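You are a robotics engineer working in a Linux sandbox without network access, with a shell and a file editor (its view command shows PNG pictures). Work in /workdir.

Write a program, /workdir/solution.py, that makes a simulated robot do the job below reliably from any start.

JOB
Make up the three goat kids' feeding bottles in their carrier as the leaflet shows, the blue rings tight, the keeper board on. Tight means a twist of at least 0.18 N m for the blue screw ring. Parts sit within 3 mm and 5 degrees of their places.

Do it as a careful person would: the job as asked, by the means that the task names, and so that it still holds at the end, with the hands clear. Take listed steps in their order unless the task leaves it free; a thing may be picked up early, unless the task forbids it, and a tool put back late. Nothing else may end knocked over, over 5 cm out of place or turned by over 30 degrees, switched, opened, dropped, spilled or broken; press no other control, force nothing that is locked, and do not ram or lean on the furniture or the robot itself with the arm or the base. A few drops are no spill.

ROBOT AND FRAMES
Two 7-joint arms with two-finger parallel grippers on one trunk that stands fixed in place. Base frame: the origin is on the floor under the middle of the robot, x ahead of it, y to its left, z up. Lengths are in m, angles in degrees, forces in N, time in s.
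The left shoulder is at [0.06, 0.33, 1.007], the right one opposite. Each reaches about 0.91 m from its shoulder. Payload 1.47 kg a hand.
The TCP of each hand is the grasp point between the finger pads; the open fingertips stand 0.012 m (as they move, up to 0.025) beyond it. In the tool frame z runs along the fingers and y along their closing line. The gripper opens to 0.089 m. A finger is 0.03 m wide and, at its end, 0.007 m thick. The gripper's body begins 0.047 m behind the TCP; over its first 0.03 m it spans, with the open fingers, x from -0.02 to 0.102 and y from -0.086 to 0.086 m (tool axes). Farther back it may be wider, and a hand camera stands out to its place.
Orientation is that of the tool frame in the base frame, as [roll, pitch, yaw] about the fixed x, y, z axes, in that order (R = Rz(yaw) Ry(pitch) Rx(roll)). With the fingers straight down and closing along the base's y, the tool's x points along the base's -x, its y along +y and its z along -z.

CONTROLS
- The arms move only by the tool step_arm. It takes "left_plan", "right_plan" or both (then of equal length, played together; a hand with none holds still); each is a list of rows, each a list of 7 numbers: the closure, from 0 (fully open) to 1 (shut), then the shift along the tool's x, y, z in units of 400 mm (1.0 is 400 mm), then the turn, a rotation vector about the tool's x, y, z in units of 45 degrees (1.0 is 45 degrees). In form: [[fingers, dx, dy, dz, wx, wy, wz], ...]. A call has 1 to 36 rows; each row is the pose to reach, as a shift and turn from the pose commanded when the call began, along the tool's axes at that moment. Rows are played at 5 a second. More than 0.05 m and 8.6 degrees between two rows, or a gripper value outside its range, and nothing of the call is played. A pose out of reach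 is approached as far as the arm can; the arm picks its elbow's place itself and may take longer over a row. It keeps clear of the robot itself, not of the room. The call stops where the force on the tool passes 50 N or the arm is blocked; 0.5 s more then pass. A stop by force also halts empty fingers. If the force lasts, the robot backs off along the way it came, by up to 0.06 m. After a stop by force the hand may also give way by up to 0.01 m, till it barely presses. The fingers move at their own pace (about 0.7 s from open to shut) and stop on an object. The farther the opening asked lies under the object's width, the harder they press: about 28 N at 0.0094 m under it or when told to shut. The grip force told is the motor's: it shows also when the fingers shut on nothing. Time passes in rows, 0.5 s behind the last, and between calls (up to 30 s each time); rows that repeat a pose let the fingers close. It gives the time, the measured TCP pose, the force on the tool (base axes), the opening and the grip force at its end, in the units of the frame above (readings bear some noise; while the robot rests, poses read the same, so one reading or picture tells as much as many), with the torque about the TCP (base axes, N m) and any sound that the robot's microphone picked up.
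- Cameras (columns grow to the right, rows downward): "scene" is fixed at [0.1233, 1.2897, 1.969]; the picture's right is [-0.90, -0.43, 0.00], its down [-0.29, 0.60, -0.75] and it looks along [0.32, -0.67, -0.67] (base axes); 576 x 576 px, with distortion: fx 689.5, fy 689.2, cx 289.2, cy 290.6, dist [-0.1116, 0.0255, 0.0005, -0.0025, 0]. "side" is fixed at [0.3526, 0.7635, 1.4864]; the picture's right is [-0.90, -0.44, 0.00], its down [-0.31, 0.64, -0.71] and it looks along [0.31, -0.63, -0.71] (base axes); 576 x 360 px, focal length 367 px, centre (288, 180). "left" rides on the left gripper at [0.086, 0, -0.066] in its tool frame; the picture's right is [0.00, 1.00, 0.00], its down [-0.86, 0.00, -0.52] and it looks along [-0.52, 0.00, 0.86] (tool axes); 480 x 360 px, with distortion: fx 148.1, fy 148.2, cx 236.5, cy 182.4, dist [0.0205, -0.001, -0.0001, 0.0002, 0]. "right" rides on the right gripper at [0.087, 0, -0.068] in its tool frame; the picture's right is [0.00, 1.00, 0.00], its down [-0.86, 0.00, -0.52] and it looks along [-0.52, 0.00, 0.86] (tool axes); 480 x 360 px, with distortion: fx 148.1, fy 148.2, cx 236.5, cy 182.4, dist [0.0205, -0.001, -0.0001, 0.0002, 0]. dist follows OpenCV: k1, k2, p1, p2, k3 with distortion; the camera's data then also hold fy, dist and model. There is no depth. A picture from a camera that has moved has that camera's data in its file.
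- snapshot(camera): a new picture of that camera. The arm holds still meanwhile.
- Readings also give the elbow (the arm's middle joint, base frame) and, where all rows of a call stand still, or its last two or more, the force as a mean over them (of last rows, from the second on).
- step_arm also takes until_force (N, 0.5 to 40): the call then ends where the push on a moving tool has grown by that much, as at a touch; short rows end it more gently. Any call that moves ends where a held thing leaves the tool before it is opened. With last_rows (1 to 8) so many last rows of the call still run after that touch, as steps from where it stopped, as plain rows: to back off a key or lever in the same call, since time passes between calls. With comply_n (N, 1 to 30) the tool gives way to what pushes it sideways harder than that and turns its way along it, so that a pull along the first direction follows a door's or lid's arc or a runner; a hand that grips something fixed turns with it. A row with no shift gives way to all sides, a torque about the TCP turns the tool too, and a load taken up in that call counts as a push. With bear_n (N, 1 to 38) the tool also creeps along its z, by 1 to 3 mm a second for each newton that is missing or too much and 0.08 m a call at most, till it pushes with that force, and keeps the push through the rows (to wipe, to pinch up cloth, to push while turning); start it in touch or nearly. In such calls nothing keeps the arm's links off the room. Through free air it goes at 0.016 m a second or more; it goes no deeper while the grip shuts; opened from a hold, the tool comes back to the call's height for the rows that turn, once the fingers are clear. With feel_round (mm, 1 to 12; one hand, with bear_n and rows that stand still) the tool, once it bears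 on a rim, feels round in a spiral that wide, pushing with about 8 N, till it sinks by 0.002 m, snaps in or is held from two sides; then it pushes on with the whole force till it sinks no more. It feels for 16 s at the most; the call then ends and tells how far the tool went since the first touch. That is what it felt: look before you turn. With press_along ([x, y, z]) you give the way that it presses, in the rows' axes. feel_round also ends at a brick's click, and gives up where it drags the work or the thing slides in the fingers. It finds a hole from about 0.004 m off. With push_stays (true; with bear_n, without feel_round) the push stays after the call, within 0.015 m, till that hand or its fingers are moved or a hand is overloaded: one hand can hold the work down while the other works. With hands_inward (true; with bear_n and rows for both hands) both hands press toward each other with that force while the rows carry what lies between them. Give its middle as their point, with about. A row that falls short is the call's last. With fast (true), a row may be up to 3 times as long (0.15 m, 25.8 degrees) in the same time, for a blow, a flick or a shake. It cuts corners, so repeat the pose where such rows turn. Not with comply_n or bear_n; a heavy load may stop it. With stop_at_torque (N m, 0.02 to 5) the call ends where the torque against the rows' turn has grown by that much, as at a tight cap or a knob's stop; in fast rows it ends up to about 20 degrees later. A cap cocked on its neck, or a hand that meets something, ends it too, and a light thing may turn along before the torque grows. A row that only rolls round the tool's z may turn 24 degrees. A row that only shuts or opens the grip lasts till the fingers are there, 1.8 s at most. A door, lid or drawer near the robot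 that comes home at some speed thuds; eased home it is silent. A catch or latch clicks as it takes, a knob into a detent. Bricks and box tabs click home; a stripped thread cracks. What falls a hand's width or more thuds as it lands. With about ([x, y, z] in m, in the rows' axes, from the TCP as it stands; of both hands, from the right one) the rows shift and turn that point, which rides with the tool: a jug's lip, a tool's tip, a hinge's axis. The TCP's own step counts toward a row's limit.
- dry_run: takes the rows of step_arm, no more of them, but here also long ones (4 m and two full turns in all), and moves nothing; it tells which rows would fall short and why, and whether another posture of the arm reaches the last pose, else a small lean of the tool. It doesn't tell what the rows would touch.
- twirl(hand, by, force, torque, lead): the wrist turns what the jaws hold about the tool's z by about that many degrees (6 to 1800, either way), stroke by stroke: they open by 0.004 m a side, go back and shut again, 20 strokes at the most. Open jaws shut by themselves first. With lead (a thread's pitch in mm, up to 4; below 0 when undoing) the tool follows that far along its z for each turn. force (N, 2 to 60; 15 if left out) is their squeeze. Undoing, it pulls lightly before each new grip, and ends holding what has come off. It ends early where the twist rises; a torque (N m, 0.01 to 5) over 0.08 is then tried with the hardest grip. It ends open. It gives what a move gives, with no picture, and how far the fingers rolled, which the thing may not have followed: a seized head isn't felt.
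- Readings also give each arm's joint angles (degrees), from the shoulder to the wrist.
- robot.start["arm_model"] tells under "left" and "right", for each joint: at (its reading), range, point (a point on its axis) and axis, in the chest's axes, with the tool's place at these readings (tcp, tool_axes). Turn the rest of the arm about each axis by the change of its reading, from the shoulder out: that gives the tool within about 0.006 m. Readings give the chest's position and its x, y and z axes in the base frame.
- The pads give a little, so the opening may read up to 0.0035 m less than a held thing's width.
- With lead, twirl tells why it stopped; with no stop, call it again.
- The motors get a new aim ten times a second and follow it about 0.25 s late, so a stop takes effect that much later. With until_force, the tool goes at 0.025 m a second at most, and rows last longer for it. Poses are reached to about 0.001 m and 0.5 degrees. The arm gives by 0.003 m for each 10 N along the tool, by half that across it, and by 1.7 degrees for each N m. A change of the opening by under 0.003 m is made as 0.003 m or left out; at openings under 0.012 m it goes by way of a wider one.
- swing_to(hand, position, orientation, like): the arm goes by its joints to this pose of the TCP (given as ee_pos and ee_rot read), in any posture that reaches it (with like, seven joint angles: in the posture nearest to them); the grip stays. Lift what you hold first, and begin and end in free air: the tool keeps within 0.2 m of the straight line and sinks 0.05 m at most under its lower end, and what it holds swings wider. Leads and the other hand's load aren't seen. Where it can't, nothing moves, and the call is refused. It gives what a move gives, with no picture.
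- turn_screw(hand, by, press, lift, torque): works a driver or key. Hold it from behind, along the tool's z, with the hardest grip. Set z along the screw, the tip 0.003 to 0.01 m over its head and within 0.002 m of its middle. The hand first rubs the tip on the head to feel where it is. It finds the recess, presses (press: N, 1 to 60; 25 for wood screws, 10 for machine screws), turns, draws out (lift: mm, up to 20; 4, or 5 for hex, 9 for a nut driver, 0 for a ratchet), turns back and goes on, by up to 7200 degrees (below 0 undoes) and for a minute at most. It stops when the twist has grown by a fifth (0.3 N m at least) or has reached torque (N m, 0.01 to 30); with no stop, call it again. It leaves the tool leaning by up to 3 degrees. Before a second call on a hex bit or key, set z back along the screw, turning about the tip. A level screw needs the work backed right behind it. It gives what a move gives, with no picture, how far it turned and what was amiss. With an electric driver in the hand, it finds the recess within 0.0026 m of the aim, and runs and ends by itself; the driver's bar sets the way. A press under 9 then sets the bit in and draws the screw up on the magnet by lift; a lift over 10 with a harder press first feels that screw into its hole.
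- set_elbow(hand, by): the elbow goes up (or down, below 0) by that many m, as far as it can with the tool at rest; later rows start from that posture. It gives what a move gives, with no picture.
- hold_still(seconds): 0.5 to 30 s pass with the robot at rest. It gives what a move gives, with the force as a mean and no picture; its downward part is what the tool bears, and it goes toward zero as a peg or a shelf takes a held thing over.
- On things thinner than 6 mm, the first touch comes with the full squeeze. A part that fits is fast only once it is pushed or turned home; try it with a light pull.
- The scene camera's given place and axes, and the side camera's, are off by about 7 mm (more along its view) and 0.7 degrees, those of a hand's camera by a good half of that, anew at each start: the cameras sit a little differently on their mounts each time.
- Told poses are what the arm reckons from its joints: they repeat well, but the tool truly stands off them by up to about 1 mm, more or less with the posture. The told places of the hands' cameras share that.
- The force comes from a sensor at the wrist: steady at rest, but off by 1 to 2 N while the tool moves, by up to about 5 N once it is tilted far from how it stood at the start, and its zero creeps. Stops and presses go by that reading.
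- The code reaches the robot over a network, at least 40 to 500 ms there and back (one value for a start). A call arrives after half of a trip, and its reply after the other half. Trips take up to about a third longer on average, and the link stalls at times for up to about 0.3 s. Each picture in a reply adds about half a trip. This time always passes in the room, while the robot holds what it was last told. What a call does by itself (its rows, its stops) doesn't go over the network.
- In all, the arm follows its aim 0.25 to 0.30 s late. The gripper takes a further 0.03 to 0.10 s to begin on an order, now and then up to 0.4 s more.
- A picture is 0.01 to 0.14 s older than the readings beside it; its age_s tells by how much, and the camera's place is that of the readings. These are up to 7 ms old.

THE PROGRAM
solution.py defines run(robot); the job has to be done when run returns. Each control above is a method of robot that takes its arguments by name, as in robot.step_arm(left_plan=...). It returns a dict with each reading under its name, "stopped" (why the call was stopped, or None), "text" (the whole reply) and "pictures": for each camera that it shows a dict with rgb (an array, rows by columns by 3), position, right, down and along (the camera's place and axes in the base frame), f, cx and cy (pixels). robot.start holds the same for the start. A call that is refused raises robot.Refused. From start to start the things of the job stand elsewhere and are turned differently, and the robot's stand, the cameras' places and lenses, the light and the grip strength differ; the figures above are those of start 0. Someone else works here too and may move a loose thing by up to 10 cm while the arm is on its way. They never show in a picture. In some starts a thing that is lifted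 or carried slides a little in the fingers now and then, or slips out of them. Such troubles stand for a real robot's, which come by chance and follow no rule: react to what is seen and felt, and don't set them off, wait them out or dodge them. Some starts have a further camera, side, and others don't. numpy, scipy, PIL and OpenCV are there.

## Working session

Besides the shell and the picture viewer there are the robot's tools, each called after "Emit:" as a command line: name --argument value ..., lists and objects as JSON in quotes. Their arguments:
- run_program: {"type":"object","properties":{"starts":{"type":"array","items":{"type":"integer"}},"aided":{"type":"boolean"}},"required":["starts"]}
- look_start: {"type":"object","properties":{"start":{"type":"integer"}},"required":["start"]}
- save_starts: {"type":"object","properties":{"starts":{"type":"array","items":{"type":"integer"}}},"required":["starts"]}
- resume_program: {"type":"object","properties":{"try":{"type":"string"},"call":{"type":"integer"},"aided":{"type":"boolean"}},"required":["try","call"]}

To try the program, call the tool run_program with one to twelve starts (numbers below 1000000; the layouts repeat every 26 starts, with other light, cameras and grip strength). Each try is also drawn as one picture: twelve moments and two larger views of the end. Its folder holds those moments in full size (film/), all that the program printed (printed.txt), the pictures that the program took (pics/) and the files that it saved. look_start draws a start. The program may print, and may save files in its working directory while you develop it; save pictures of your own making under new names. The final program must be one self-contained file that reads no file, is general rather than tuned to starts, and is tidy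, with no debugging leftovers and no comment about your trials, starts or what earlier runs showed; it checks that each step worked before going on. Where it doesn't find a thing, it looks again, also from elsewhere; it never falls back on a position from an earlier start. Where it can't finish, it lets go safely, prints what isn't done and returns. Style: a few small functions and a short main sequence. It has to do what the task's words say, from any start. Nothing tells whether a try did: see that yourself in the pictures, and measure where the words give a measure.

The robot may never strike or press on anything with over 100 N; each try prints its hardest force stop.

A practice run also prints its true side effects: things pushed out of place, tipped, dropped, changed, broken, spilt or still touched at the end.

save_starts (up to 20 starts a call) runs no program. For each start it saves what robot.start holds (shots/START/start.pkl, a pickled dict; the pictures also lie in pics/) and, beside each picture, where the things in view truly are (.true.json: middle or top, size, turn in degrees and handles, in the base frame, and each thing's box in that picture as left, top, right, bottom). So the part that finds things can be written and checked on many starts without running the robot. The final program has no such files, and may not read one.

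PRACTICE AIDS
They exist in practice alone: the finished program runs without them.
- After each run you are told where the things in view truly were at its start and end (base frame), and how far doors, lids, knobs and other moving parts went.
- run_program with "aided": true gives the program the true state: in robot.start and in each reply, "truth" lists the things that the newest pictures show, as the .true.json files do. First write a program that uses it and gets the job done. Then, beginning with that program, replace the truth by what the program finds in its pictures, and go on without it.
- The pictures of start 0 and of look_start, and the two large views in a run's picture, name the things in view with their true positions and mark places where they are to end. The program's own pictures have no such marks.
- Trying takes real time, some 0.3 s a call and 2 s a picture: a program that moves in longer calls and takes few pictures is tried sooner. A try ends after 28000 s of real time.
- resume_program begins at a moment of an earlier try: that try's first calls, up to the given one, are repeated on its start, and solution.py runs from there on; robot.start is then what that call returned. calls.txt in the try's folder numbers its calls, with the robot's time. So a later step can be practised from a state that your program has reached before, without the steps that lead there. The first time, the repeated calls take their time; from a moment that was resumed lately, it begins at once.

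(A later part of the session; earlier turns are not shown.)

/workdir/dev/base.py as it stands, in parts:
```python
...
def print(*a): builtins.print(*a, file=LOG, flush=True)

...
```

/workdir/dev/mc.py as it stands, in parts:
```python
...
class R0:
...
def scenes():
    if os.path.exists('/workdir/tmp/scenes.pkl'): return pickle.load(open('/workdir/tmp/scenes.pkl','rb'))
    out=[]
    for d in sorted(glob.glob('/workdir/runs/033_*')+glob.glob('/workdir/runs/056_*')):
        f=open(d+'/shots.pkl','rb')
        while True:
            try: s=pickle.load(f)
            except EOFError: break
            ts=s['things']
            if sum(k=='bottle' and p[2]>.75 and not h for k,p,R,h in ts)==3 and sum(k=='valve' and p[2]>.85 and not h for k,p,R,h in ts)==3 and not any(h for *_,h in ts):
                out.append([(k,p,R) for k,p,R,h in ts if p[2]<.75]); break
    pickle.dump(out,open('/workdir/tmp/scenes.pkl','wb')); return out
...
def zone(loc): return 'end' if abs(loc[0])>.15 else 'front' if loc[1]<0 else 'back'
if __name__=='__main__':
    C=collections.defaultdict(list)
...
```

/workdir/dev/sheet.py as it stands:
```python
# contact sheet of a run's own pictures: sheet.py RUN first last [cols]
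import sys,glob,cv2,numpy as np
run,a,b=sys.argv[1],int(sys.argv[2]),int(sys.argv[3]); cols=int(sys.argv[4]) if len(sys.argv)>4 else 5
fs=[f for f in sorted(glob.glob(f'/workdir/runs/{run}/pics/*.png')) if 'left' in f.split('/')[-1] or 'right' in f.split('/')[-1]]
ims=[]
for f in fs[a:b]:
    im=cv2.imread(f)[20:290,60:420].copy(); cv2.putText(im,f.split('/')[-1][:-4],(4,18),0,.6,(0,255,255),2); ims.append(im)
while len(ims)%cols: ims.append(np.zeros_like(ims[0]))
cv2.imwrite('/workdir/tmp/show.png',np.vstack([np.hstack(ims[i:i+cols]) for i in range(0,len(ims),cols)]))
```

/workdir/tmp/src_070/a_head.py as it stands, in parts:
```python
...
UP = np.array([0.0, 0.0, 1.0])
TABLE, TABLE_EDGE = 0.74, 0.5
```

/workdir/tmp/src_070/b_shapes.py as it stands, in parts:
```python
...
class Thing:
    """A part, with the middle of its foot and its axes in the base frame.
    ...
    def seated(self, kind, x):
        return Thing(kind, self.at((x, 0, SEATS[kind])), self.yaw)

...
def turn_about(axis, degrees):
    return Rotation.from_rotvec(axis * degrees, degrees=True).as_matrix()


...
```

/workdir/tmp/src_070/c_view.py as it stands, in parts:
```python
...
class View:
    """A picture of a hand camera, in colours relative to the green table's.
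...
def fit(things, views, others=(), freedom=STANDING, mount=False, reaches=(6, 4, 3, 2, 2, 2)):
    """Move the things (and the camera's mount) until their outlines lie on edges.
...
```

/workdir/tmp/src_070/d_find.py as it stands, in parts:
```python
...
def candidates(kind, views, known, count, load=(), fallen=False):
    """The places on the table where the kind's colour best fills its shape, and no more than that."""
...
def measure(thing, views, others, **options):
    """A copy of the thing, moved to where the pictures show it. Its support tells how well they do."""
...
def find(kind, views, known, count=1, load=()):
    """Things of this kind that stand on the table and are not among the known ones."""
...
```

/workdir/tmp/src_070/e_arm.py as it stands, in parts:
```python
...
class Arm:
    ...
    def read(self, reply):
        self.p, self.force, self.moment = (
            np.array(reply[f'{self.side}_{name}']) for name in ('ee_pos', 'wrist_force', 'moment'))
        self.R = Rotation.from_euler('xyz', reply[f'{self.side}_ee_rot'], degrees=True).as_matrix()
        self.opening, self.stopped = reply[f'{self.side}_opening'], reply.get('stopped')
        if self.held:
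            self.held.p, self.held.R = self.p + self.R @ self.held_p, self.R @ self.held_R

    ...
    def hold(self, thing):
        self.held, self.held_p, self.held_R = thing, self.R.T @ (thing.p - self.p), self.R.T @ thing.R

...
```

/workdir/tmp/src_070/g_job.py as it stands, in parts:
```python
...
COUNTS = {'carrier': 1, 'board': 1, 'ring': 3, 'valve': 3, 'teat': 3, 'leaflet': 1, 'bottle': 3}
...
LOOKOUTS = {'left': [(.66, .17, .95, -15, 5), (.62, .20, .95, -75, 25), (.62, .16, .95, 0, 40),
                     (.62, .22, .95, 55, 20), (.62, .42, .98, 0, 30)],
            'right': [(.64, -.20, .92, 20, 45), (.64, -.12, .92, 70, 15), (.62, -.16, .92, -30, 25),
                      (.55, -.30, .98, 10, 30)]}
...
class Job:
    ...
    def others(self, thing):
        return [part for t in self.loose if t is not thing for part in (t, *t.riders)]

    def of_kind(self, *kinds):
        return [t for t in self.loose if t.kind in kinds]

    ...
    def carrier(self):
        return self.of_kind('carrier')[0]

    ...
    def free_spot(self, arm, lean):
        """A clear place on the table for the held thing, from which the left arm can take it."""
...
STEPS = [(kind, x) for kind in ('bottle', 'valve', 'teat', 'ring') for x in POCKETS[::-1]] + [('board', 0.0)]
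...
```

View /workdir/tmp/show.png

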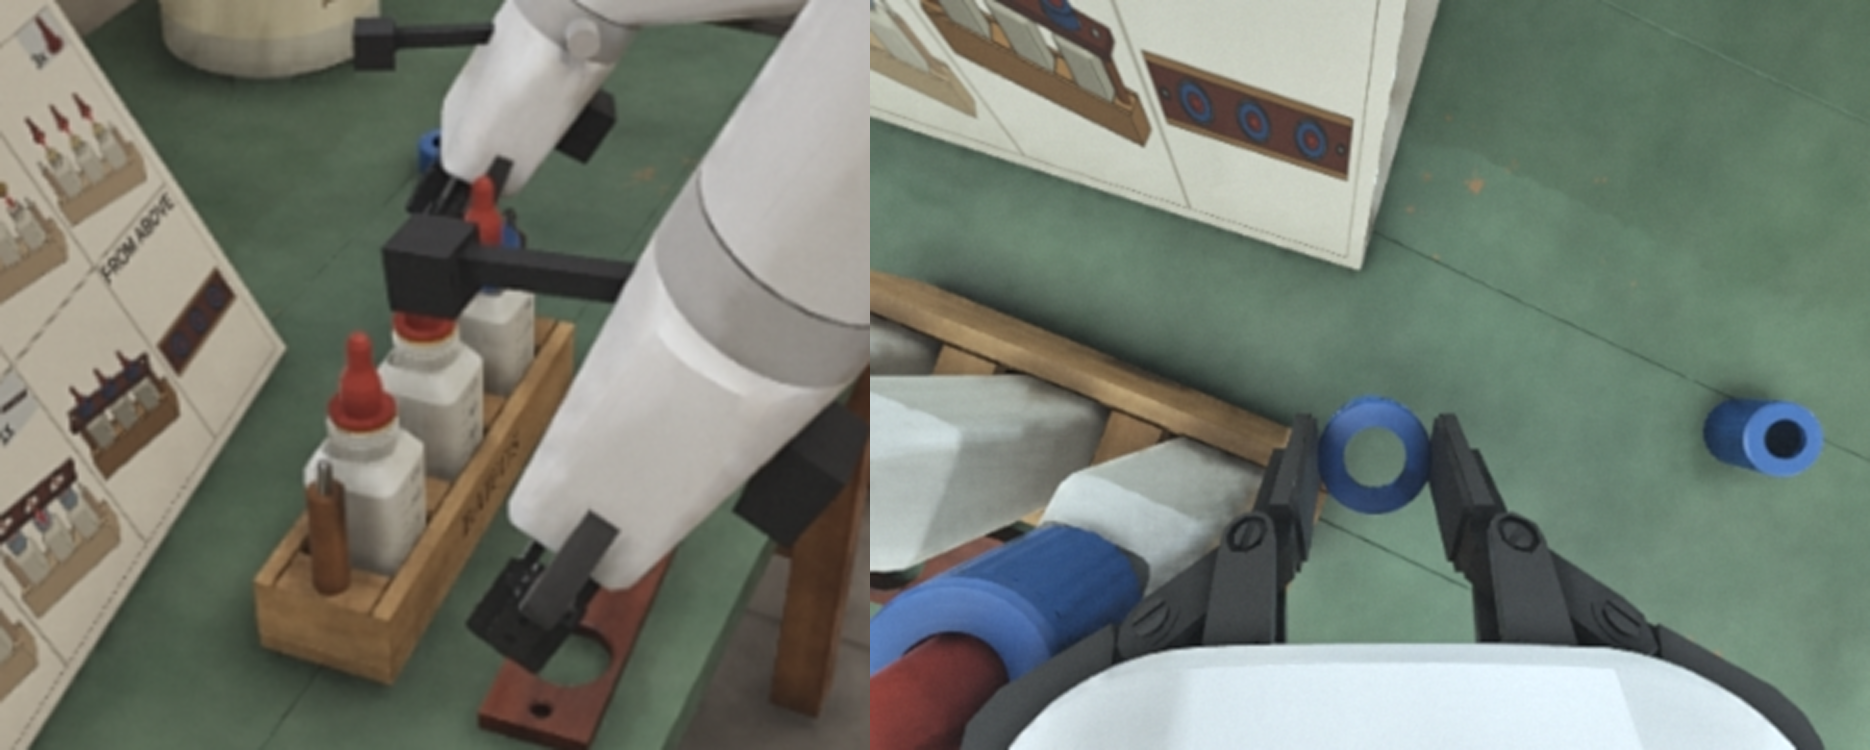

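```bash
cd /workdir && cat src/c_view.py; cat runs/070_start333/pics/000_right.json; ls runs/070_start333/pics | grep png | tr '\n' ' '
```

```text
# ---------------------------------------------------------------- pictures

class View:
    """A picture of a hand camera, in colours relative to the green table's.

    mount is the camera's shift and turn on its bracket."""

    def __init__(self, picture, mount, p, R, opening):
        self.picture, self.mount, self.p, self.R, self.opening = picture, mount, p, R, opening
        rgb = cv2.GaussianBlur(picture['rgb'].astype(np.float32), (0, 0), 0.7)
        greenness = rgb[..., 1] - np.maximum(rgb[..., 0], rgb[..., 2])
        self.rgb = rgb / np.median(rgb[greenness >= np.percentile(greenness, 88)], 0)
        self.told_axes = np.array([picture['right'], picture['down'], picture['along']])

    def coloured_like(self, kind):
        red, green, blue = np.log(self.rgb + 0.03).transpose(2, 0, 1)
        u, v, tolerance = HUE[kind]
        bright = green > (-0.3 if kind == 'bottle' else -3)
        return np.float32(bright & (np.hypot(red - green - u, blue - green - v) < tolerance))

    @property
    def eye(self):
        return self.picture['position'] + self.mount[:3] @ self.told_axes

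    def project(self, points, limit=2.5):
        pic = self.picture
        d = (points - self.eye) @ (self.told_axes.T @ Rotation.from_rotvec(self.mount[3:]).as_matrix())
        x, y = (np.clip(d[..., k] / np.maximum(d[..., 2], 1e-3), -limit, limit) for k in (0, 1))
        k1, k2, p1, p2, k3 = pic['dist']
        r = np.minimum(x * x + y * y, 12.5)
        grow = 1 + r * (k1 + r * (k2 + r * k3))
        return np.stack([pic['cx'] + pic['f'] * (x * grow + 2 * p1 * x * y + p2 * (r + 2 * x * x)),
                         pic['cy'] + pic['fy'] * (y * grow + 2 * p2 * x * y + p1 * (r + 2 * y * y))], -1)

    def paint(self, image, points, value):
        """Fill in as much of a convex piece as lies in front of the camera."""
        depth = (points - self.eye) @ self.told_axes[2:].T - 0.015
        front = depth[:, 0] > 0
        if front.any():
            near, far = points[front, None], points[~front]
            cuts = near + (far - near) * depth[front, None] / (depth[front, None] - depth[~front])
            pixels = self.project(np.vstack([points[front], cuts.reshape(-1, 3)]), limit=200)
            cv2.fillConvexPoly(image, cv2.convexHull(np.int32(pixels * 16)), value, shift=4)

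    def cover(self, things):
        """For each pixel, the height of the tallest known thing in it; the gripper counts as infinite."""
        image = np.zeros(self.rgb.shape[:2], np.float32)
        pieces = [t.at(np.vstack(s)) for t in things for s in SOLIDS[t.kind]]
        for points in sorted(pieces, key=lambda s: s[:, 2].max()):
            self.paint(image, points, float(points[:, 2].max()))
        inner, tip = self.opening / 2, fingertip(self.opening)
        for side in (-1, 1):
            pad = [(x, side * (inner + y), tip + z) for x in (-.015, .015)
                   for y, z in ((0, 0), (.007, 0), (.0085, -.008), (0, -.045), (.0085, -.045))]
            link = [(x, side * y, z) for x in (-.016, .016) for y, z in (
                (inner + .004, tip - .036), (inner + .017, tip - .036), (.02, -.06), (.3 * inner + .055, -.06))]
            for piece in (pad, link):
                self.paint(image, self.p + np.array(piece) @ self.R.T, 9.0)
        image[288:] = 9.0
        return cv2.dilate(image, np.ones((3, 3)))


def sample(image, pixels, outside=0.0):
    shape = pixels.shape[:-1] + image.shape[2:]
    if not pixels.size:
        return np.zeros(shape)
    grid = np.float32(pixels).reshape(len(pixels), -1, 2)
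    return cv2.remap(image, grid, None, cv2.INTER_LINEAR, borderValue=(outside,) * 3).reshape(shape)


def trace(view, points):
    """Places about 2 pixels apart on a convex piece's outline, with their outward normals."""
    pixels = np.float32(view.project(points))
    order = cv2.convexHull(pixels, returnPoints=False)[:, 0]
    corners, pixels = points[order], pixels[order]
    steps = np.roll(pixels, -1, 0) - pixels
    lengths = np.hypot(*steps.T) + 1e-6
    run = np.concatenate([[0], np.cumsum(lengths)])
    along = np.arange(0, run[-1], max(2.0, run[-1] / 300))
    k = np.searchsorted(run, along, 'right') - 1
    share = ((along - run[k]) / lengths[k])[:, None]
    places = corners[k] + share * (np.roll(corners, -1, 0) - corners)[k]
    return places, np.column_stack([steps[k, 1], -steps[k, 0]]) / lengths[k, None]


def outlines(view, thing, cover):
    """Places on the thing's visible edges, and the normals that point off it."""
    pieces = [trace(view, thing.at(np.vstack(s))) for s in SOLIDS[thing.kind]]
    places, normals = map(np.vstack, zip(*pieces))
    pixels, owner = view.project(places), np.repeat(range(len(pieces)), [len(n) for _, n in pieces])
    outer = np.all([(owner == k) | ((pixels @ n.T - (pixels[owner == k] * n).sum(1)).max(1) >= 0)
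                    for k, (_, n) in enumerate(pieces)], 0)
    places, normals = places[outer], normals[outer]
    for rim in OPENINGS.get(thing.kind, []):
        more, outward = trace(view, thing.at(rim))
        places, normals = np.vstack([places, more]), np.vstack([normals, -outward])
    visible = sample(cover, view.project(places), 9.0) < places[:, 2] + 0.001
    return places[visible], normals[visible]


def edge_offsets(view, places, normals, kind, reach):
    """How far along each normal the picture's nearest strong edge lies (NaN for none)."""
    steps = np.arange(-reach - 1, reach + 1.1, 0.5)
    pixels = view.project(places)[:, None] + normals[:, None] * steps[:, None]
    profile = sample(view.rgb, pixels, np.nan) @ CHANNEL[kind]
    drop = np.nan_to_num(profile[:, :-2] - profile[:, 2:])
    before, here, after = drop[:, :-2], drop[:, 1:-1], drop[:, 2:]
    steps = steps[2:-2]
    peaks = np.where((here >= before) & (here > after) & (here > 0.03), here, 0)
    best = np.arange(len(places)), np.argmax(peaks / (1 + (steps / reach) ** 2), 1)
    shift = 0.25 * (after - before)[best] / np.maximum((2 * here - before - after)[best], 1e-6)
    return np.where(peaks[best] > 0, steps[best[1]] + shift, np.nan)


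def edge_equations(view, thing, cover, reach, pivot):
    """Edge offsets (in pixels or mm, whichever is coarser), and their slopes by pose and mount."""
    places, normals = outlines(view, thing, cover)
    if not len(places):
        return np.zeros((0, 13))
    slopes = view.project(places + 1e-4 * np.eye(3)[:, None]) - view.project(places)
    g = (slopes * normals).sum(-1).T / 1e-4
    rows = np.column_stack([edge_offsets(view, places, normals, thing.kind, reach), g, np.cross(places - pivot, g),
                            -g @ view.told_axes.T, -np.cross(places - view.eye, g) @ view.told_axes.T])
    return rows / np.maximum(1, np.linalg.norm(g, axis=1) / 1000)[:, None]


# How far a fit may expect to shift (m) and turn (rad) a thing.
STANDING = (.05, .05, 1e-5, 1e-5, 1e-5, .5)
LYING = (.02, .02, .003, .2, .2, .5)
IN_HAND = (.0015, .0015, .005, .02, .02, .02)
ON_SEAT = (.004, .004, .006, .05, .05, .2)
ASKEW = (.01, .01, .008, .25, .25, .2)


def fit(things, views, others=(), freedom=STANDING, mount=False, reaches=(6, 4, 3, 2, 2, 2)):
    """Move the things (and the camera's mount) until their outlines lie on edges.

    Sets each thing's support: the share of its visible outline that met an edge."""
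    size = 6 * len(things) + 6
    spread = np.concatenate([np.tile(freedom, len(things)), np.repeat([.004, .007] if mount else [1e-6] * 2, 3)])
    moved = np.zeros(size)
    for reach in reaches:
        normal, right = np.diag(spread ** -2.0), -moved / spread ** 2
        for k, thing in enumerate(things):
            riders = thing.riders
            scene = [*things, *others, *riders]
            rows = np.vstack([edge_equations(v, part, v.cover([t for t in scene if t is not part]), reach, thing.p)
                              for v in views for part in (thing, *riders)])
            thing.seen = len(rows)
            rows = rows[np.isfinite(rows[:, 0])]
            thing.support = np.clip(1.75 - abs(rows[:, 0]), 0, 1).sum() / max(thing.seen, 20)
            weighted = rows[:, 1:].T / (1 + (3 * rows[:, 0] / reach) ** 2)
            index = np.r_[6 * k:6 * k + 6, size - 6:size]
            normal[np.ix_(index, index)] += weighted @ rows[:, 1:]
            right[index] += weighted @ rows[:, 0]
        step = np.linalg.solve(normal, right)
        moved += step
        for thing, change in zip(things, step.reshape(-1, 6)):
            thing.p, thing.R = thing.p + change[:3], Rotation.from_rotvec(change[3:]).as_matrix() @ thing.R
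        if mount:
            views[0].mount += step[-6:]
{"position": [0.3433, -0.1714, 1.1069], "right": [-0.0022, 1.0, -0.0012], "down": [0.8556, 0.0025, 0.5176], "along": [0.5176, 0.0001, -0.8556], "f": 148.1, "cx": 236.5, "cy": 182.4, "fy": 148.2, "dist": [0.0205, -0.001, -0.0001, 0.0002, 0], "model": "radial", "age_s": 0.034}000_left.png 000_right.png 000_scene.png 000_side.png 005_right.png 008_right.png 010_right.png 013_right.png 018_left.png 020_left.png 023_left.png 025_left.png 028_left.png 031_left.png 034_left.png 042_left.png 053_left.png 056_left.png 059_left.png 064_left.png 074_left.png 077_left.png 080_left.png 085_left.png 092_left.png 094_left.png 098_left.png 106_left.png 115_left.png 117_left.png 120_left.png 128_left.png 135_left.png 137_left.png 140_left.png 148_left.png 155_left.png 157_left.png 160_left.png 165_left.png 171_left.png 174_left.png 177_left.png 184_left.png 194_left.png 199_right.png 202_right.png 209_right.png 222_left.png 225_left.png 229_left.png 237_left.png 239_left.png 242_left.png 250_left.png 319_right.png 322_right.png 330_right.png 333_right.png 336_right.png 339_right.png 342_right.png 345_right.png 349_right.png 352_right.png 355_right.png 358_right.png 361_right.png 364_right.png 367_right.png 371_right.png 374_right.png 377_right.png 380_right.png 383_right.png 
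```

```bash
cd /workdir && cat > dev/replay.py <<'EOF'
# views of an unaided run, rebuilt from its saved pictures
import json
exec(open('/workdir/dev/mc.py').read().split("if __name__")[0])
CAM=np.array([[0,1,0],[-.8556,0,-.5176],[-.5176,0,.8556]])
def load(run,name,mount,opening=.089):
    d=f'/workdir/runs/{run}/pics/{name}'; pic=json.load(open(d+'.json')); pic['rgb']=cv2.imread(d+'.png')[...,::-1].copy()
    for k in('position','right','down','along'): pic[k]=np.array(pic[k])
    R=np.array([pic['right'],pic['down'],pic['along']]).T@CAM
    p=pic['position']-R@np.array([.0865,0,-.067])
    return View(pic,mount,p,R,opening)
def names(run,side): return [os.path.basename(f)[:-4] for f in sorted(glob.glob(f'/workdir/runs/{run}/pics/*_{side}.png'))][1:]
EOF
cat > dev/t43.py <<'EOF'
exec(open('/workdir/dev/replay.py').read())
run='070_start333'; m=np.zeros(6)
tour=[load(run,n,m) for n in names(run,'right')[:4]]
marks=[t for kind in ('carrier','board','ring','valve','teat') for t in candidates(kind,tour,[],COUNTS[kind])]
fit(marks,tour,mount=True,reaches=(10,8,6,4,3,2,2,2)); print(m.round(4))
j=Job(R0)
ring=Thing('ring',(.81,-.019,TABLE))
j.loose=[Thing('carrier',(.691,.148,TABLE),-87,STEPS[:10]),Thing('board',(.572,.15,TABLE),-86),ring,Thing('ring',(.856,-.22,TABLE))]
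for n in names(run,'right')[7:14]:
    v=load(run,n,m,.057 if n<'330' else .043); c=j.carrier
    here=measure(c,[v],j.others(c),reaches=(4,2))
    print(n,v.p.round(3),'support %.2f seen %d'%(here.support,here.seen),here.p.round(3),[(f.p.round(3),round(f.yaw),round(f.support,2),f.seen) for f in find('carrier',[v],j.others(c),load=c.load)])
    print('   spot',end=' ')
    arm=j.right; arm.p,arm.R=v.p,v.R; t=copy.copy(ring); t.p=v.p+v.R@np.array([0,0,0])-UP*.037+np.array([.007,.003,0]); L=j.loose; j.loose=[x if x is not ring else t for x in L]; arm.hold(t); print(j.free_spot(arm,30)); j.loose=L; arm.held=None
EOF
python dev/t43.py
```

```text
[-0.0051  0.0034  0.0023 -0.0033  0.0075 -0.0036]
319_right [ 0.803 -0.021  0.822] support 1.00 seen 64 [0.69  0.148 0.74 ] []
   spot [ 0.72 -0.08  0.74]
322_right [ 0.803 -0.021  0.778] support 0.24 seen 33 [0.69  0.148 0.74 ] []
   spot [ 0.72 -0.08  0.74]
330_right [ 0.754 -0.003  0.848] support 0.88 seen 210 [0.69  0.148 0.74 ] [(array([0.864, 0.194, 0.74 ]), -81, np.float64(0.67), 167)]
   spot [ 0.72 -0.08  0.74]
333_right [ 0.754 -0.003  0.848] support 0.87 seen 211 [0.69  0.148 0.74 ] [(array([0.864, 0.194, 0.74 ]), -81, np.float64(0.67), 166)]
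   spot [ 0.72 -0.08  0.74]
336_right [ 0.754 -0.003  0.847] support 0.89 seen 205 [0.69  0.148 0.74 ] [(array([0.864, 0.194, 0.74 ]), -81, np.float64(0.7), 160)]
   spot [ 0.72 -0.08  0.74]
339_right [ 0.753 -0.004  0.847] support 0.87 seen 207 [0.69  0.149 0.74 ] [(array([0.864, 0.194, 0.74 ]), -81, np.float64(0.68), 163)]
   spot [ 0.72 -0.08  0.74]
342_right [ 0.754 -0.004  0.847] support 0.88 seen 204 [0.69  0.148 0.74 ] [(array([0.864, 0.194, 0.74 ]), -81, np.float64(0.69), 160)]
   spot [ 0.72 -0.08  0.74]
```

```bash
cd /workdir && cat >> dev/replay.py <<'EOF'
def survey(run):
    j=Job(R0); tours=[[load(run,n,a.mount) for n in names(run,a.side)[:len(LOOKOUTS[a.side])]] for a in (j.right,j.left)]
    views=tours[0]+tours[1]
    marks=[t for kind in ('carrier','board','ring','valve','teat') for t in candidates(kind,views,[],COUNTS[kind])]
    for tour in tours: fit(marks,tour,mount=True,reaches=(10,8,6,4,3,2,2,2))
    for kind,count in COUNTS.items(): j.loose+=find(kind,views,j.loose,count)
    return j,views
EOF
cat > dev/t43.py <<'EOF'
exec(open('/workdir/dev/replay.py').read())
run='070_start333'; j,views=survey(run); m=j.right.mount; print(m.round(4))
for t in j.loose: print(t.kind,t.p.round(3),round(t.yaw),round(t.support,2),t.seen)
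print([(t.p.round(3),t.yaw,round(measure(t,views,[x for x in j.loose if x.kind!='leaflet'],reaches=(10,6,4,3,2,2)).support,2)) for t in candidates('leaflet',views,[x for x in j.loose if x.kind!='leaflet'],4)])
j.loose=[t for t in j.loose if t.kind in('carrier','board','leaflet') or t.kind=='ring' and t.p[0]>.8]; j.carrier.load=STEPS[:10]
ring=min(j.of_kind('ring'),key=lambda t:-t.p[1])
for n in names(run,'right')[7:12]:
    v=load(run,n,m,.0575 if n<'330' else .043); c=j.carrier
    here=measure(c,[v],j.others(c),reaches=(4,2))
    print(n,v.p.round(3),'support %.2f seen %d'%(here.support,here.seen),here.p.round(3),[(f.p.round(3),round(f.yaw),round(f.support,2),f.seen) for f in find('carrier',[v],j.others(c),load=c.load)])
c.p=np.array([.864,.194,.74]); c.R=turn_about(UP,-81)
arm=j.right; arm.p,arm.R=v.p,v.R; ring.p=v.p-UP*.037+np.array([.007,.003,0]); arm.hold(ring); print(j.free_spot(arm,30))
EOF
python dev/t43.py; python dev/sheet.py 070_start333 2 11 3
```

```text
[-0.0051  0.0035  0.0023 -0.0033  0.0075 -0.0036]
carrier [0.691 0.149 0.74 ] -87 0.92 3155
board [0.572 0.15  0.74 ] -86 0.99 1932
ring [ 0.767 -0.102  0.74 ] 16 0.93 541
ring [ 0.856 -0.218  0.74 ] -3 0.98 365
ring [ 0.809 -0.019  0.74 ] -4 0.99 615
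valve [ 0.648 -0.109  0.74 ] 24 0.88 250
valve [ 0.577 -0.165  0.74 ] 0 0.86 214
valve [ 0.569 -0.069  0.74 ] 3 0.89 230
teat [ 0.709 -0.128  0.74 ] -7 0.95 257
teat [ 0.703 -0.232  0.74 ] -3 0.97 173
teat [ 0.681 -0.039  0.74 ] 2 0.99 239
leaflet [0.913 0.271 0.74 ] -82 0.78 1708
bottle [0.642 0.435 0.74 ] -67 0.97 591
bottle [0.561 0.369 0.74 ] -98 0.97 423
bottle [0.63  0.529 0.74 ] -84 0.94 251
[(array([0.916, 0.274, 0.74 ]), np.float64(-82.0), np.float64(0.78)), (array([0.912, 0.31 , 0.74 ]), np.float64(-82.0), np.float64(0.62)), (array([0.92 , 0.238, 0.74 ]), np.float64(-82.0), np.float64(0.61)), (array([0.904, 0.346, 0.74 ]), np.float64(-82.0), np.float64(0.55))]
319_right [ 0.803 -0.021  0.822] support 1.00 seen 64 [0.69  0.148 0.74 ] [(array([0.686, 0.216, 0.74 ]), -87, np.float64(0.81), 69)]
322_right [ 0.803 -0.021  0.778] support 0.24 seen 32 [0.692 0.149 0.74 ] [(array([0.991, 0.1  , 0.74 ]), -175, np.float64(0.88), 40)]
330_right [ 0.754 -0.003  0.848] support 0.87 seen 211 [0.69  0.148 0.74 ] [(array([0.69 , 0.148, 0.74 ]), -87, np.float64(0.88), 211)]
333_right [ 0.754 -0.003  0.848] support 0.88 seen 208 [0.69  0.148 0.74 ] [(array([0.69 , 0.148, 0.74 ]), -87, np.float64(0.88), 210)]
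336_right [ 0.754 -0.003  0.847] support 0.89 seen 206 [0.69  0.148 0.74 ] [(array([0.69 , 0.148, 0.74 ]), -87, np.float64(0.89), 204)]
[7.60000000e-01 2.77555756e-16 7.40000000e-01]
```

View /workdir/tmp/show.png

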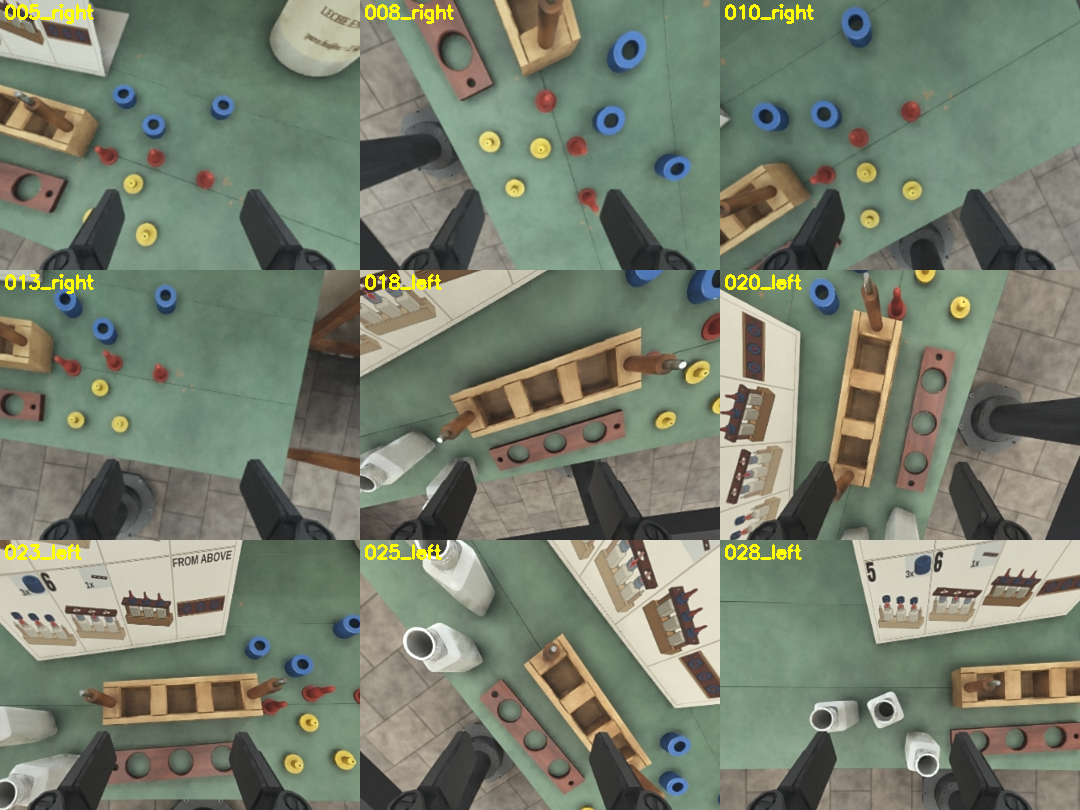

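```bash
cd /workdir; grep -H "MOVED" runs/0{26,28,33,56,58,59}_*/log.txt | cut -c6-150 | awk '{print}' | grep -E "side|carrier|board" | head -60
```

```text
028_start54/log.txt: 828.0   MOVED #65 target [0.609 0.267] by [9.0 70.6] board e[-1.8 -9.7 -0.0] tilt0/0 y-0.1 s0.99/1925
028_start54/log.txt: 832.3   MOVED #66 target [0.611 0.278] by [1.4 10.2] board e[-0.4 0.5 -0.0] tilt0/0 y-0.1 s0.99/1925
028_start55/log.txt: 244.5   MOVED #40 side [0.697 0.528] by [-0.9 9.3] bottle e[0.5 -2.9 -0.0] tilt0/0 y-1.7 s0.61/265
033_start110/log.txt: 183.9   MOVED #28 side [0.824 0.29 ] by [42.6 -31.0] ring e[-0.3 0.1 -0.0] tilt0/0 s0.91/619
056_start121/log.txt: 100.5   MOVED #19 side [0.731 0.537] by [-0.2 8.9] bottle e[-1.1 -0.8 -0.0] tilt0/0 y-1.0 s0.63/227
```

```bash
cd /workdir && grep -H "MOVED" runs/*/log.txt | cut -c6-150 | grep -E "side|carrier|board" | head -50; echo; grep -H "MOVED" runs/0{26,28,33,56,58,59}_*/log.txt | cut -c6-150 | grep target | head -40
```

```text
023_start13/log.txt: 239.6   MOVED #35 side [ 0.686 -0.017] by [83.5 31.4] valve e[0.4 -0.2 0.4] tilt0/0 s0.84/366
023_start13/log.txt: 395.0   MOVED #63 side [ 0.542 -0.092] by [-18.3 8.5] valve e[-0.7 -0.1 0.4] tilt0/0 s0.79/310
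023_start17/log.txt: 215.4   MOVED #35 side [ 0.594 -0.063] by [-70.6 48.3] valve e[-0.1 0.4 0.4] tilt0/0 s0.81/327
023_start18/log.txt: 229.5   MOVED #35 side [ 0.66  -0.026] by [79.5 105.5] valve e[-0.3 -1.1 -0.6] tilt134/0 s0.83/305
028_start54/log.txt: 828.0   MOVED #65 target [0.609 0.267] by [9.0 70.6] board e[-1.8 -9.7 -0.0] tilt0/0 y-0.1 s0.99/1925
028_start54/log.txt: 832.3   MOVED #66 target [0.611 0.278] by [1.4 10.2] board e[-0.4 0.5 -0.0] tilt0/0 y-0.1 s0.99/1925
028_start55/log.txt: 244.5   MOVED #40 side [0.697 0.528] by [-0.9 9.3] bottle e[0.5 -2.9 -0.0] tilt0/0 y-1.7 s0.61/265
033_start110/log.txt: 183.9   MOVED #28 side [0.824 0.29 ] by [42.6 -31.0] ring e[-0.3 0.1 -0.0] tilt0/0 s0.91/619
056_start121/log.txt: 100.5   MOVED #19 side [0.731 0.537] by [-0.2 8.9] bottle e[-1.1 -0.8 -0.0] tilt0/0 y-1.0 s0.63/227
065_start0/log.txt:1058.7   MOVED #162 side [0.609 0.174] by [16.7 -12.0] board e[-0.4 0.6 -0.0] tilt0/0 y0.3 s0.97/1850
065_start0/log.txt:1187.7   MOVED #186 side [0.617 0.184] by [8.4 10.4] board e[2.0 0.1 -0.0] tilt0/0 y2.4 s0.97/1850
065_start12/log.txt: 368.7   MOVED #44 side [0.561 0.179] by [-8.4 4.6] board e[-0.1 0.0 -0.0] tilt0/0 y0.7 s1.00/1903
065_start21/log.txt: 286.6   MOVED #37 side [0.567 0.224] by [-4.9 74.5] board e[-10.1 82.1 0.0] tilt0/0 y-0.4 s0.99/1888
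065_start21/log.txt: 337.4   MOVED #49 side [0.575 0.141] by [8.5 -83.4] board e[-1.6 -1.3 -0.0] tilt0/0 y-0.2 s0.99/1888
065_start3/log.txt: 898.6   MOVED #130 side [0.59  0.111] by [5.1 -11.4] board e[-3.7 -1.4 0.0] tilt0/0 y0.2 s1.00/2120
065_start7/log.txt: 490.7   MOVED #76 side [0.588 0.059] by [8.7 -79.0] board e[3.0 -83.5 -0.0] tilt0/0 y0.3 s0.99/2046

026_start37/log.txt: 653.2   MOVED #58 target [ 0.777 -0.1  ] by [56.2 -19.9] ring e[-0.3 -0.9 0.0] tilt0/0 s0.99/389
026_start44/log.txt: 710.3   MOVED #120 target [0.774 0.016] by [13.1 97.9] ring e[-0.5 -1.3 -0.0] tilt0/0 s0.92/538
026_start47/log.txt: 188.4   MOVED #27 target [ 0.545 -0.098] by [-31.3 67.4] valve e[-2.2 1.4 0.4] tilt0/0 s0.77/293
028_start53/log.txt: 219.6   MOVED #26 target [ 0.571 -0.079] by [-80.3 52.8] valve e[-0.2 0.7 0.4] tilt0/0 s0.85/240
028_start54/log.txt: 828.0   MOVED #65 target [0.609 0.267] by [9.0 70.6] board e[-1.8 -9.7 -0.0] tilt0/0 y-0.1 s0.99/1925
028_start54/log.txt: 832.3   MOVED #66 target [0.611 0.278] by [1.4 10.2] board e[-0.4 0.5 -0.0] tilt0/0 y-0.1 s0.99/1925
028_start55/log.txt: 240.2   MOVED #39 target [0.559 0.433] by [-83.9 175.3] bottle e[14.4 -32.9 33.0] tilt90/0 y0.2 s0.99/475
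028_start56/log.txt: 316.5   MOVED #38 target [ 0.8   -0.152] by [94.1 -10.4] teat e[-0.6 0.7 0.0] tilt0/0 s0.98/253
028_start57/log.txt: 326.3   MOVED #45 target [ 0.73  -0.134] by [50.5 6.5] teat e[-1.7 -0.6 0.0] tilt0/0 s0.96/196
028_start59/log.txt: 204.5   MOVED #27 target [ 0.606 -0.082] by [33.7 -40.8] valve e[0.7 0.9 0.4] tilt0/0 s0.94/257
033_start107/log.txt: 281.3   MOVED #42 target [ 0.709 -0.12 ] by [-36.5 45.0] teat e[0.6 -0.6 -0.0] tilt0/0 s0.91/228
033_start107/log.txt: 291.1   MOVED #43 target [ 0.697 -0.105] by [-11.5 14.5] teat e[1.1 -1.1 -0.0] tilt0/0 s0.91/228
033_start109/log.txt: 275.4   MOVED #38 target [ 0.59  -0.057] by [33.9 -50.2] teat e[-1.3 1.7 0.0] tilt0/0 s0.99/319
033_start116/log.txt: 395.3   MOVED #50 target [ 0.743 -0.147] by [-28.6 -73.2] ring e[0.4 1.0 -0.0] tilt0/0 s0.89/470
056_start122/log.txt: 198.4   MOVED #26 target [ 0.589 -0.092] by [20.6 -50.5] valve e[-0.2 -1.0 0.4] tilt0/0 s0.93/241
056_start124/log.txt: 298.6   MOVED #38 target [ 0.606 -0.128] by [-60.0 22.3] teat e[6.2 -2.5 -0.0] tilt0/0 s0.97/243
056_start124/log.txt: 302.4   MOVED #39 target [ 0.573 -0.116] by [-33.1 12.2] teat e[-1.0 -0.3 -0.0] tilt0/0 s0.97/243
056_start127/log.txt: 237.0   MOVED #26 target [ 0.686 -0.069] by [-33.1 -129.0] valve e[115.7 -72.7 0.4] tilt0/0 s0.87/218
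059_start139/log.txt: 225.5   MOVED #27 target [ 0.664 -0.06 ] by [58.9 -14.7] valve e[-0.7 -1.1 0.4] tilt0/0 s0.88/251
```

```bash
cd /workdir && nproc && cat > dev/t44.py <<'EOF'
# false and true follows of big things, by the number of outline points
exec(open('/workdir/dev/mc.py').read().split("if __name__")[0])
from multiprocessing import Pool
def shots(d):
    f=open(d+'/shots.pkl','rb')
    while True:
        try: yield pickle.load(f)
        except EOFError: return
def one(d):
    out=[]; rnd=np.random.default_rng(1)
    for s in shots(d):
        if 'tour' in s['tag'] or not s['things']: continue
        pic=dict(s['pic']); pic['rgb']=cv2.imdecode(pic['rgb'],1); v=View(pic,s['mount'],s['p'],s['R'],s['opening'])
        ts=[]
        for k,p,R,h in s['things']:
            t=Thing(k,p); t.R=R; t.h=h; ts.append(t)
        c=[t for t in ts if t.kind=='carrier'][0]; i=ts.index(c); n=0
        while i+1+n<len(ts) and n<len(STEPS) and np.linalg.norm(c.seated(*STEPS[n]).p-ts[i+1+n].p)<1e-6: n+=1
        c.load=STEPS[:n]; ts=ts[:i+1]+ts[i+1+n:]
        for t in ts:
            if t.h or t.kind=='leaflet' or not t.upright: continue
            oth=[q for u in ts if u is not t for q in (u,*u.riders)]
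            here=measure(t,[v],oth,reaches=(4,2))
            if here.seen>30 and here.support<.4:
                for f in find(t.kind,[v],oth,load=t.load):
                    out.append((os.path.basename(d),s['n'],t.kind,here.seen,round(here.support,2),f.seen,round(f.support,2),round(np.linalg.norm(f.p-t.p),3)))
                out.append(('trig',t.kind,here.seen))
    return out
if __name__=='__main__':
    ds=[d for d in sorted(glob.glob('/workdir/runs/033_*')+glob.glob('/workdir/runs/056_*')+glob.glob('/workdir/runs/065_*')) if os.path.exists(d+'/shots.pkl')]
    with Pool() as P: res=sum(P.map(one,ds),[])
    print(collections.Counter((r[1],r[2]>100) for r in res if r[0]=='trig'))
    for r in res:
        if r[0]!='trig' and r[6]>.75: print(*r)
EOF
time OMP_NUM_THREADS=1 timeout 570 python dev/t44.py
```

```text
2
Counter({('carrier', True): 27, ('teat', False): 22, ('valve', False): 18, ('carrier', False): 8, ('board', True): 8, ('bottle', True): 4, ('bottle', False): 3, ('ring', False): 2, ('ring', True): 1, ('board', False): 1})
033_start107 42 teat 46 0.0 38 0.96 0.058
033_start107 43 teat 42 0.14 36 0.97 0.018
033_start109 38 teat 48 0.0 47 1.0 0.061
033_start109 39 teat 46 0.25 47 1.0 0.007
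033_start110 28 ring 70 0.0 78 0.93 0.053
033_start116 50 ring 99 0.0 41 0.93 0.079
056_start121 19 bottle 194 0.22 182 0.96 0.009
056_start122 26 valve 40 0.0 49 1.0 0.055
056_start124 38 teat 42 0.0 23 1.0 0.064
056_start124 39 teat 43 0.0 27 1.0 0.035
065_start0 162 board 333 0.05 321 0.94 0.021
065_start0 185 board 250 0.09 248 0.8 0.013
065_start0 186 board 185 0.13 217 0.82 0.013
065_start12 41 ring 139 0.0 204 0.93 0.097
065_start12 44 board 308 0.22 311 0.93 0.01
065_start21 37 board 189 0.32 145 1.0 0.075
065_start21 49 board 42 0.4 209 0.98 0.084
065_start3 130 board 306 0.37 291 0.99 0.013
065_start7 76 board 117 0.38 73 1.0 0.08
065_start7 177 board 258 0.38 27 1.0 0.169
real	3m14.874s
user	6m24.924s
sys	0m0.728s
```

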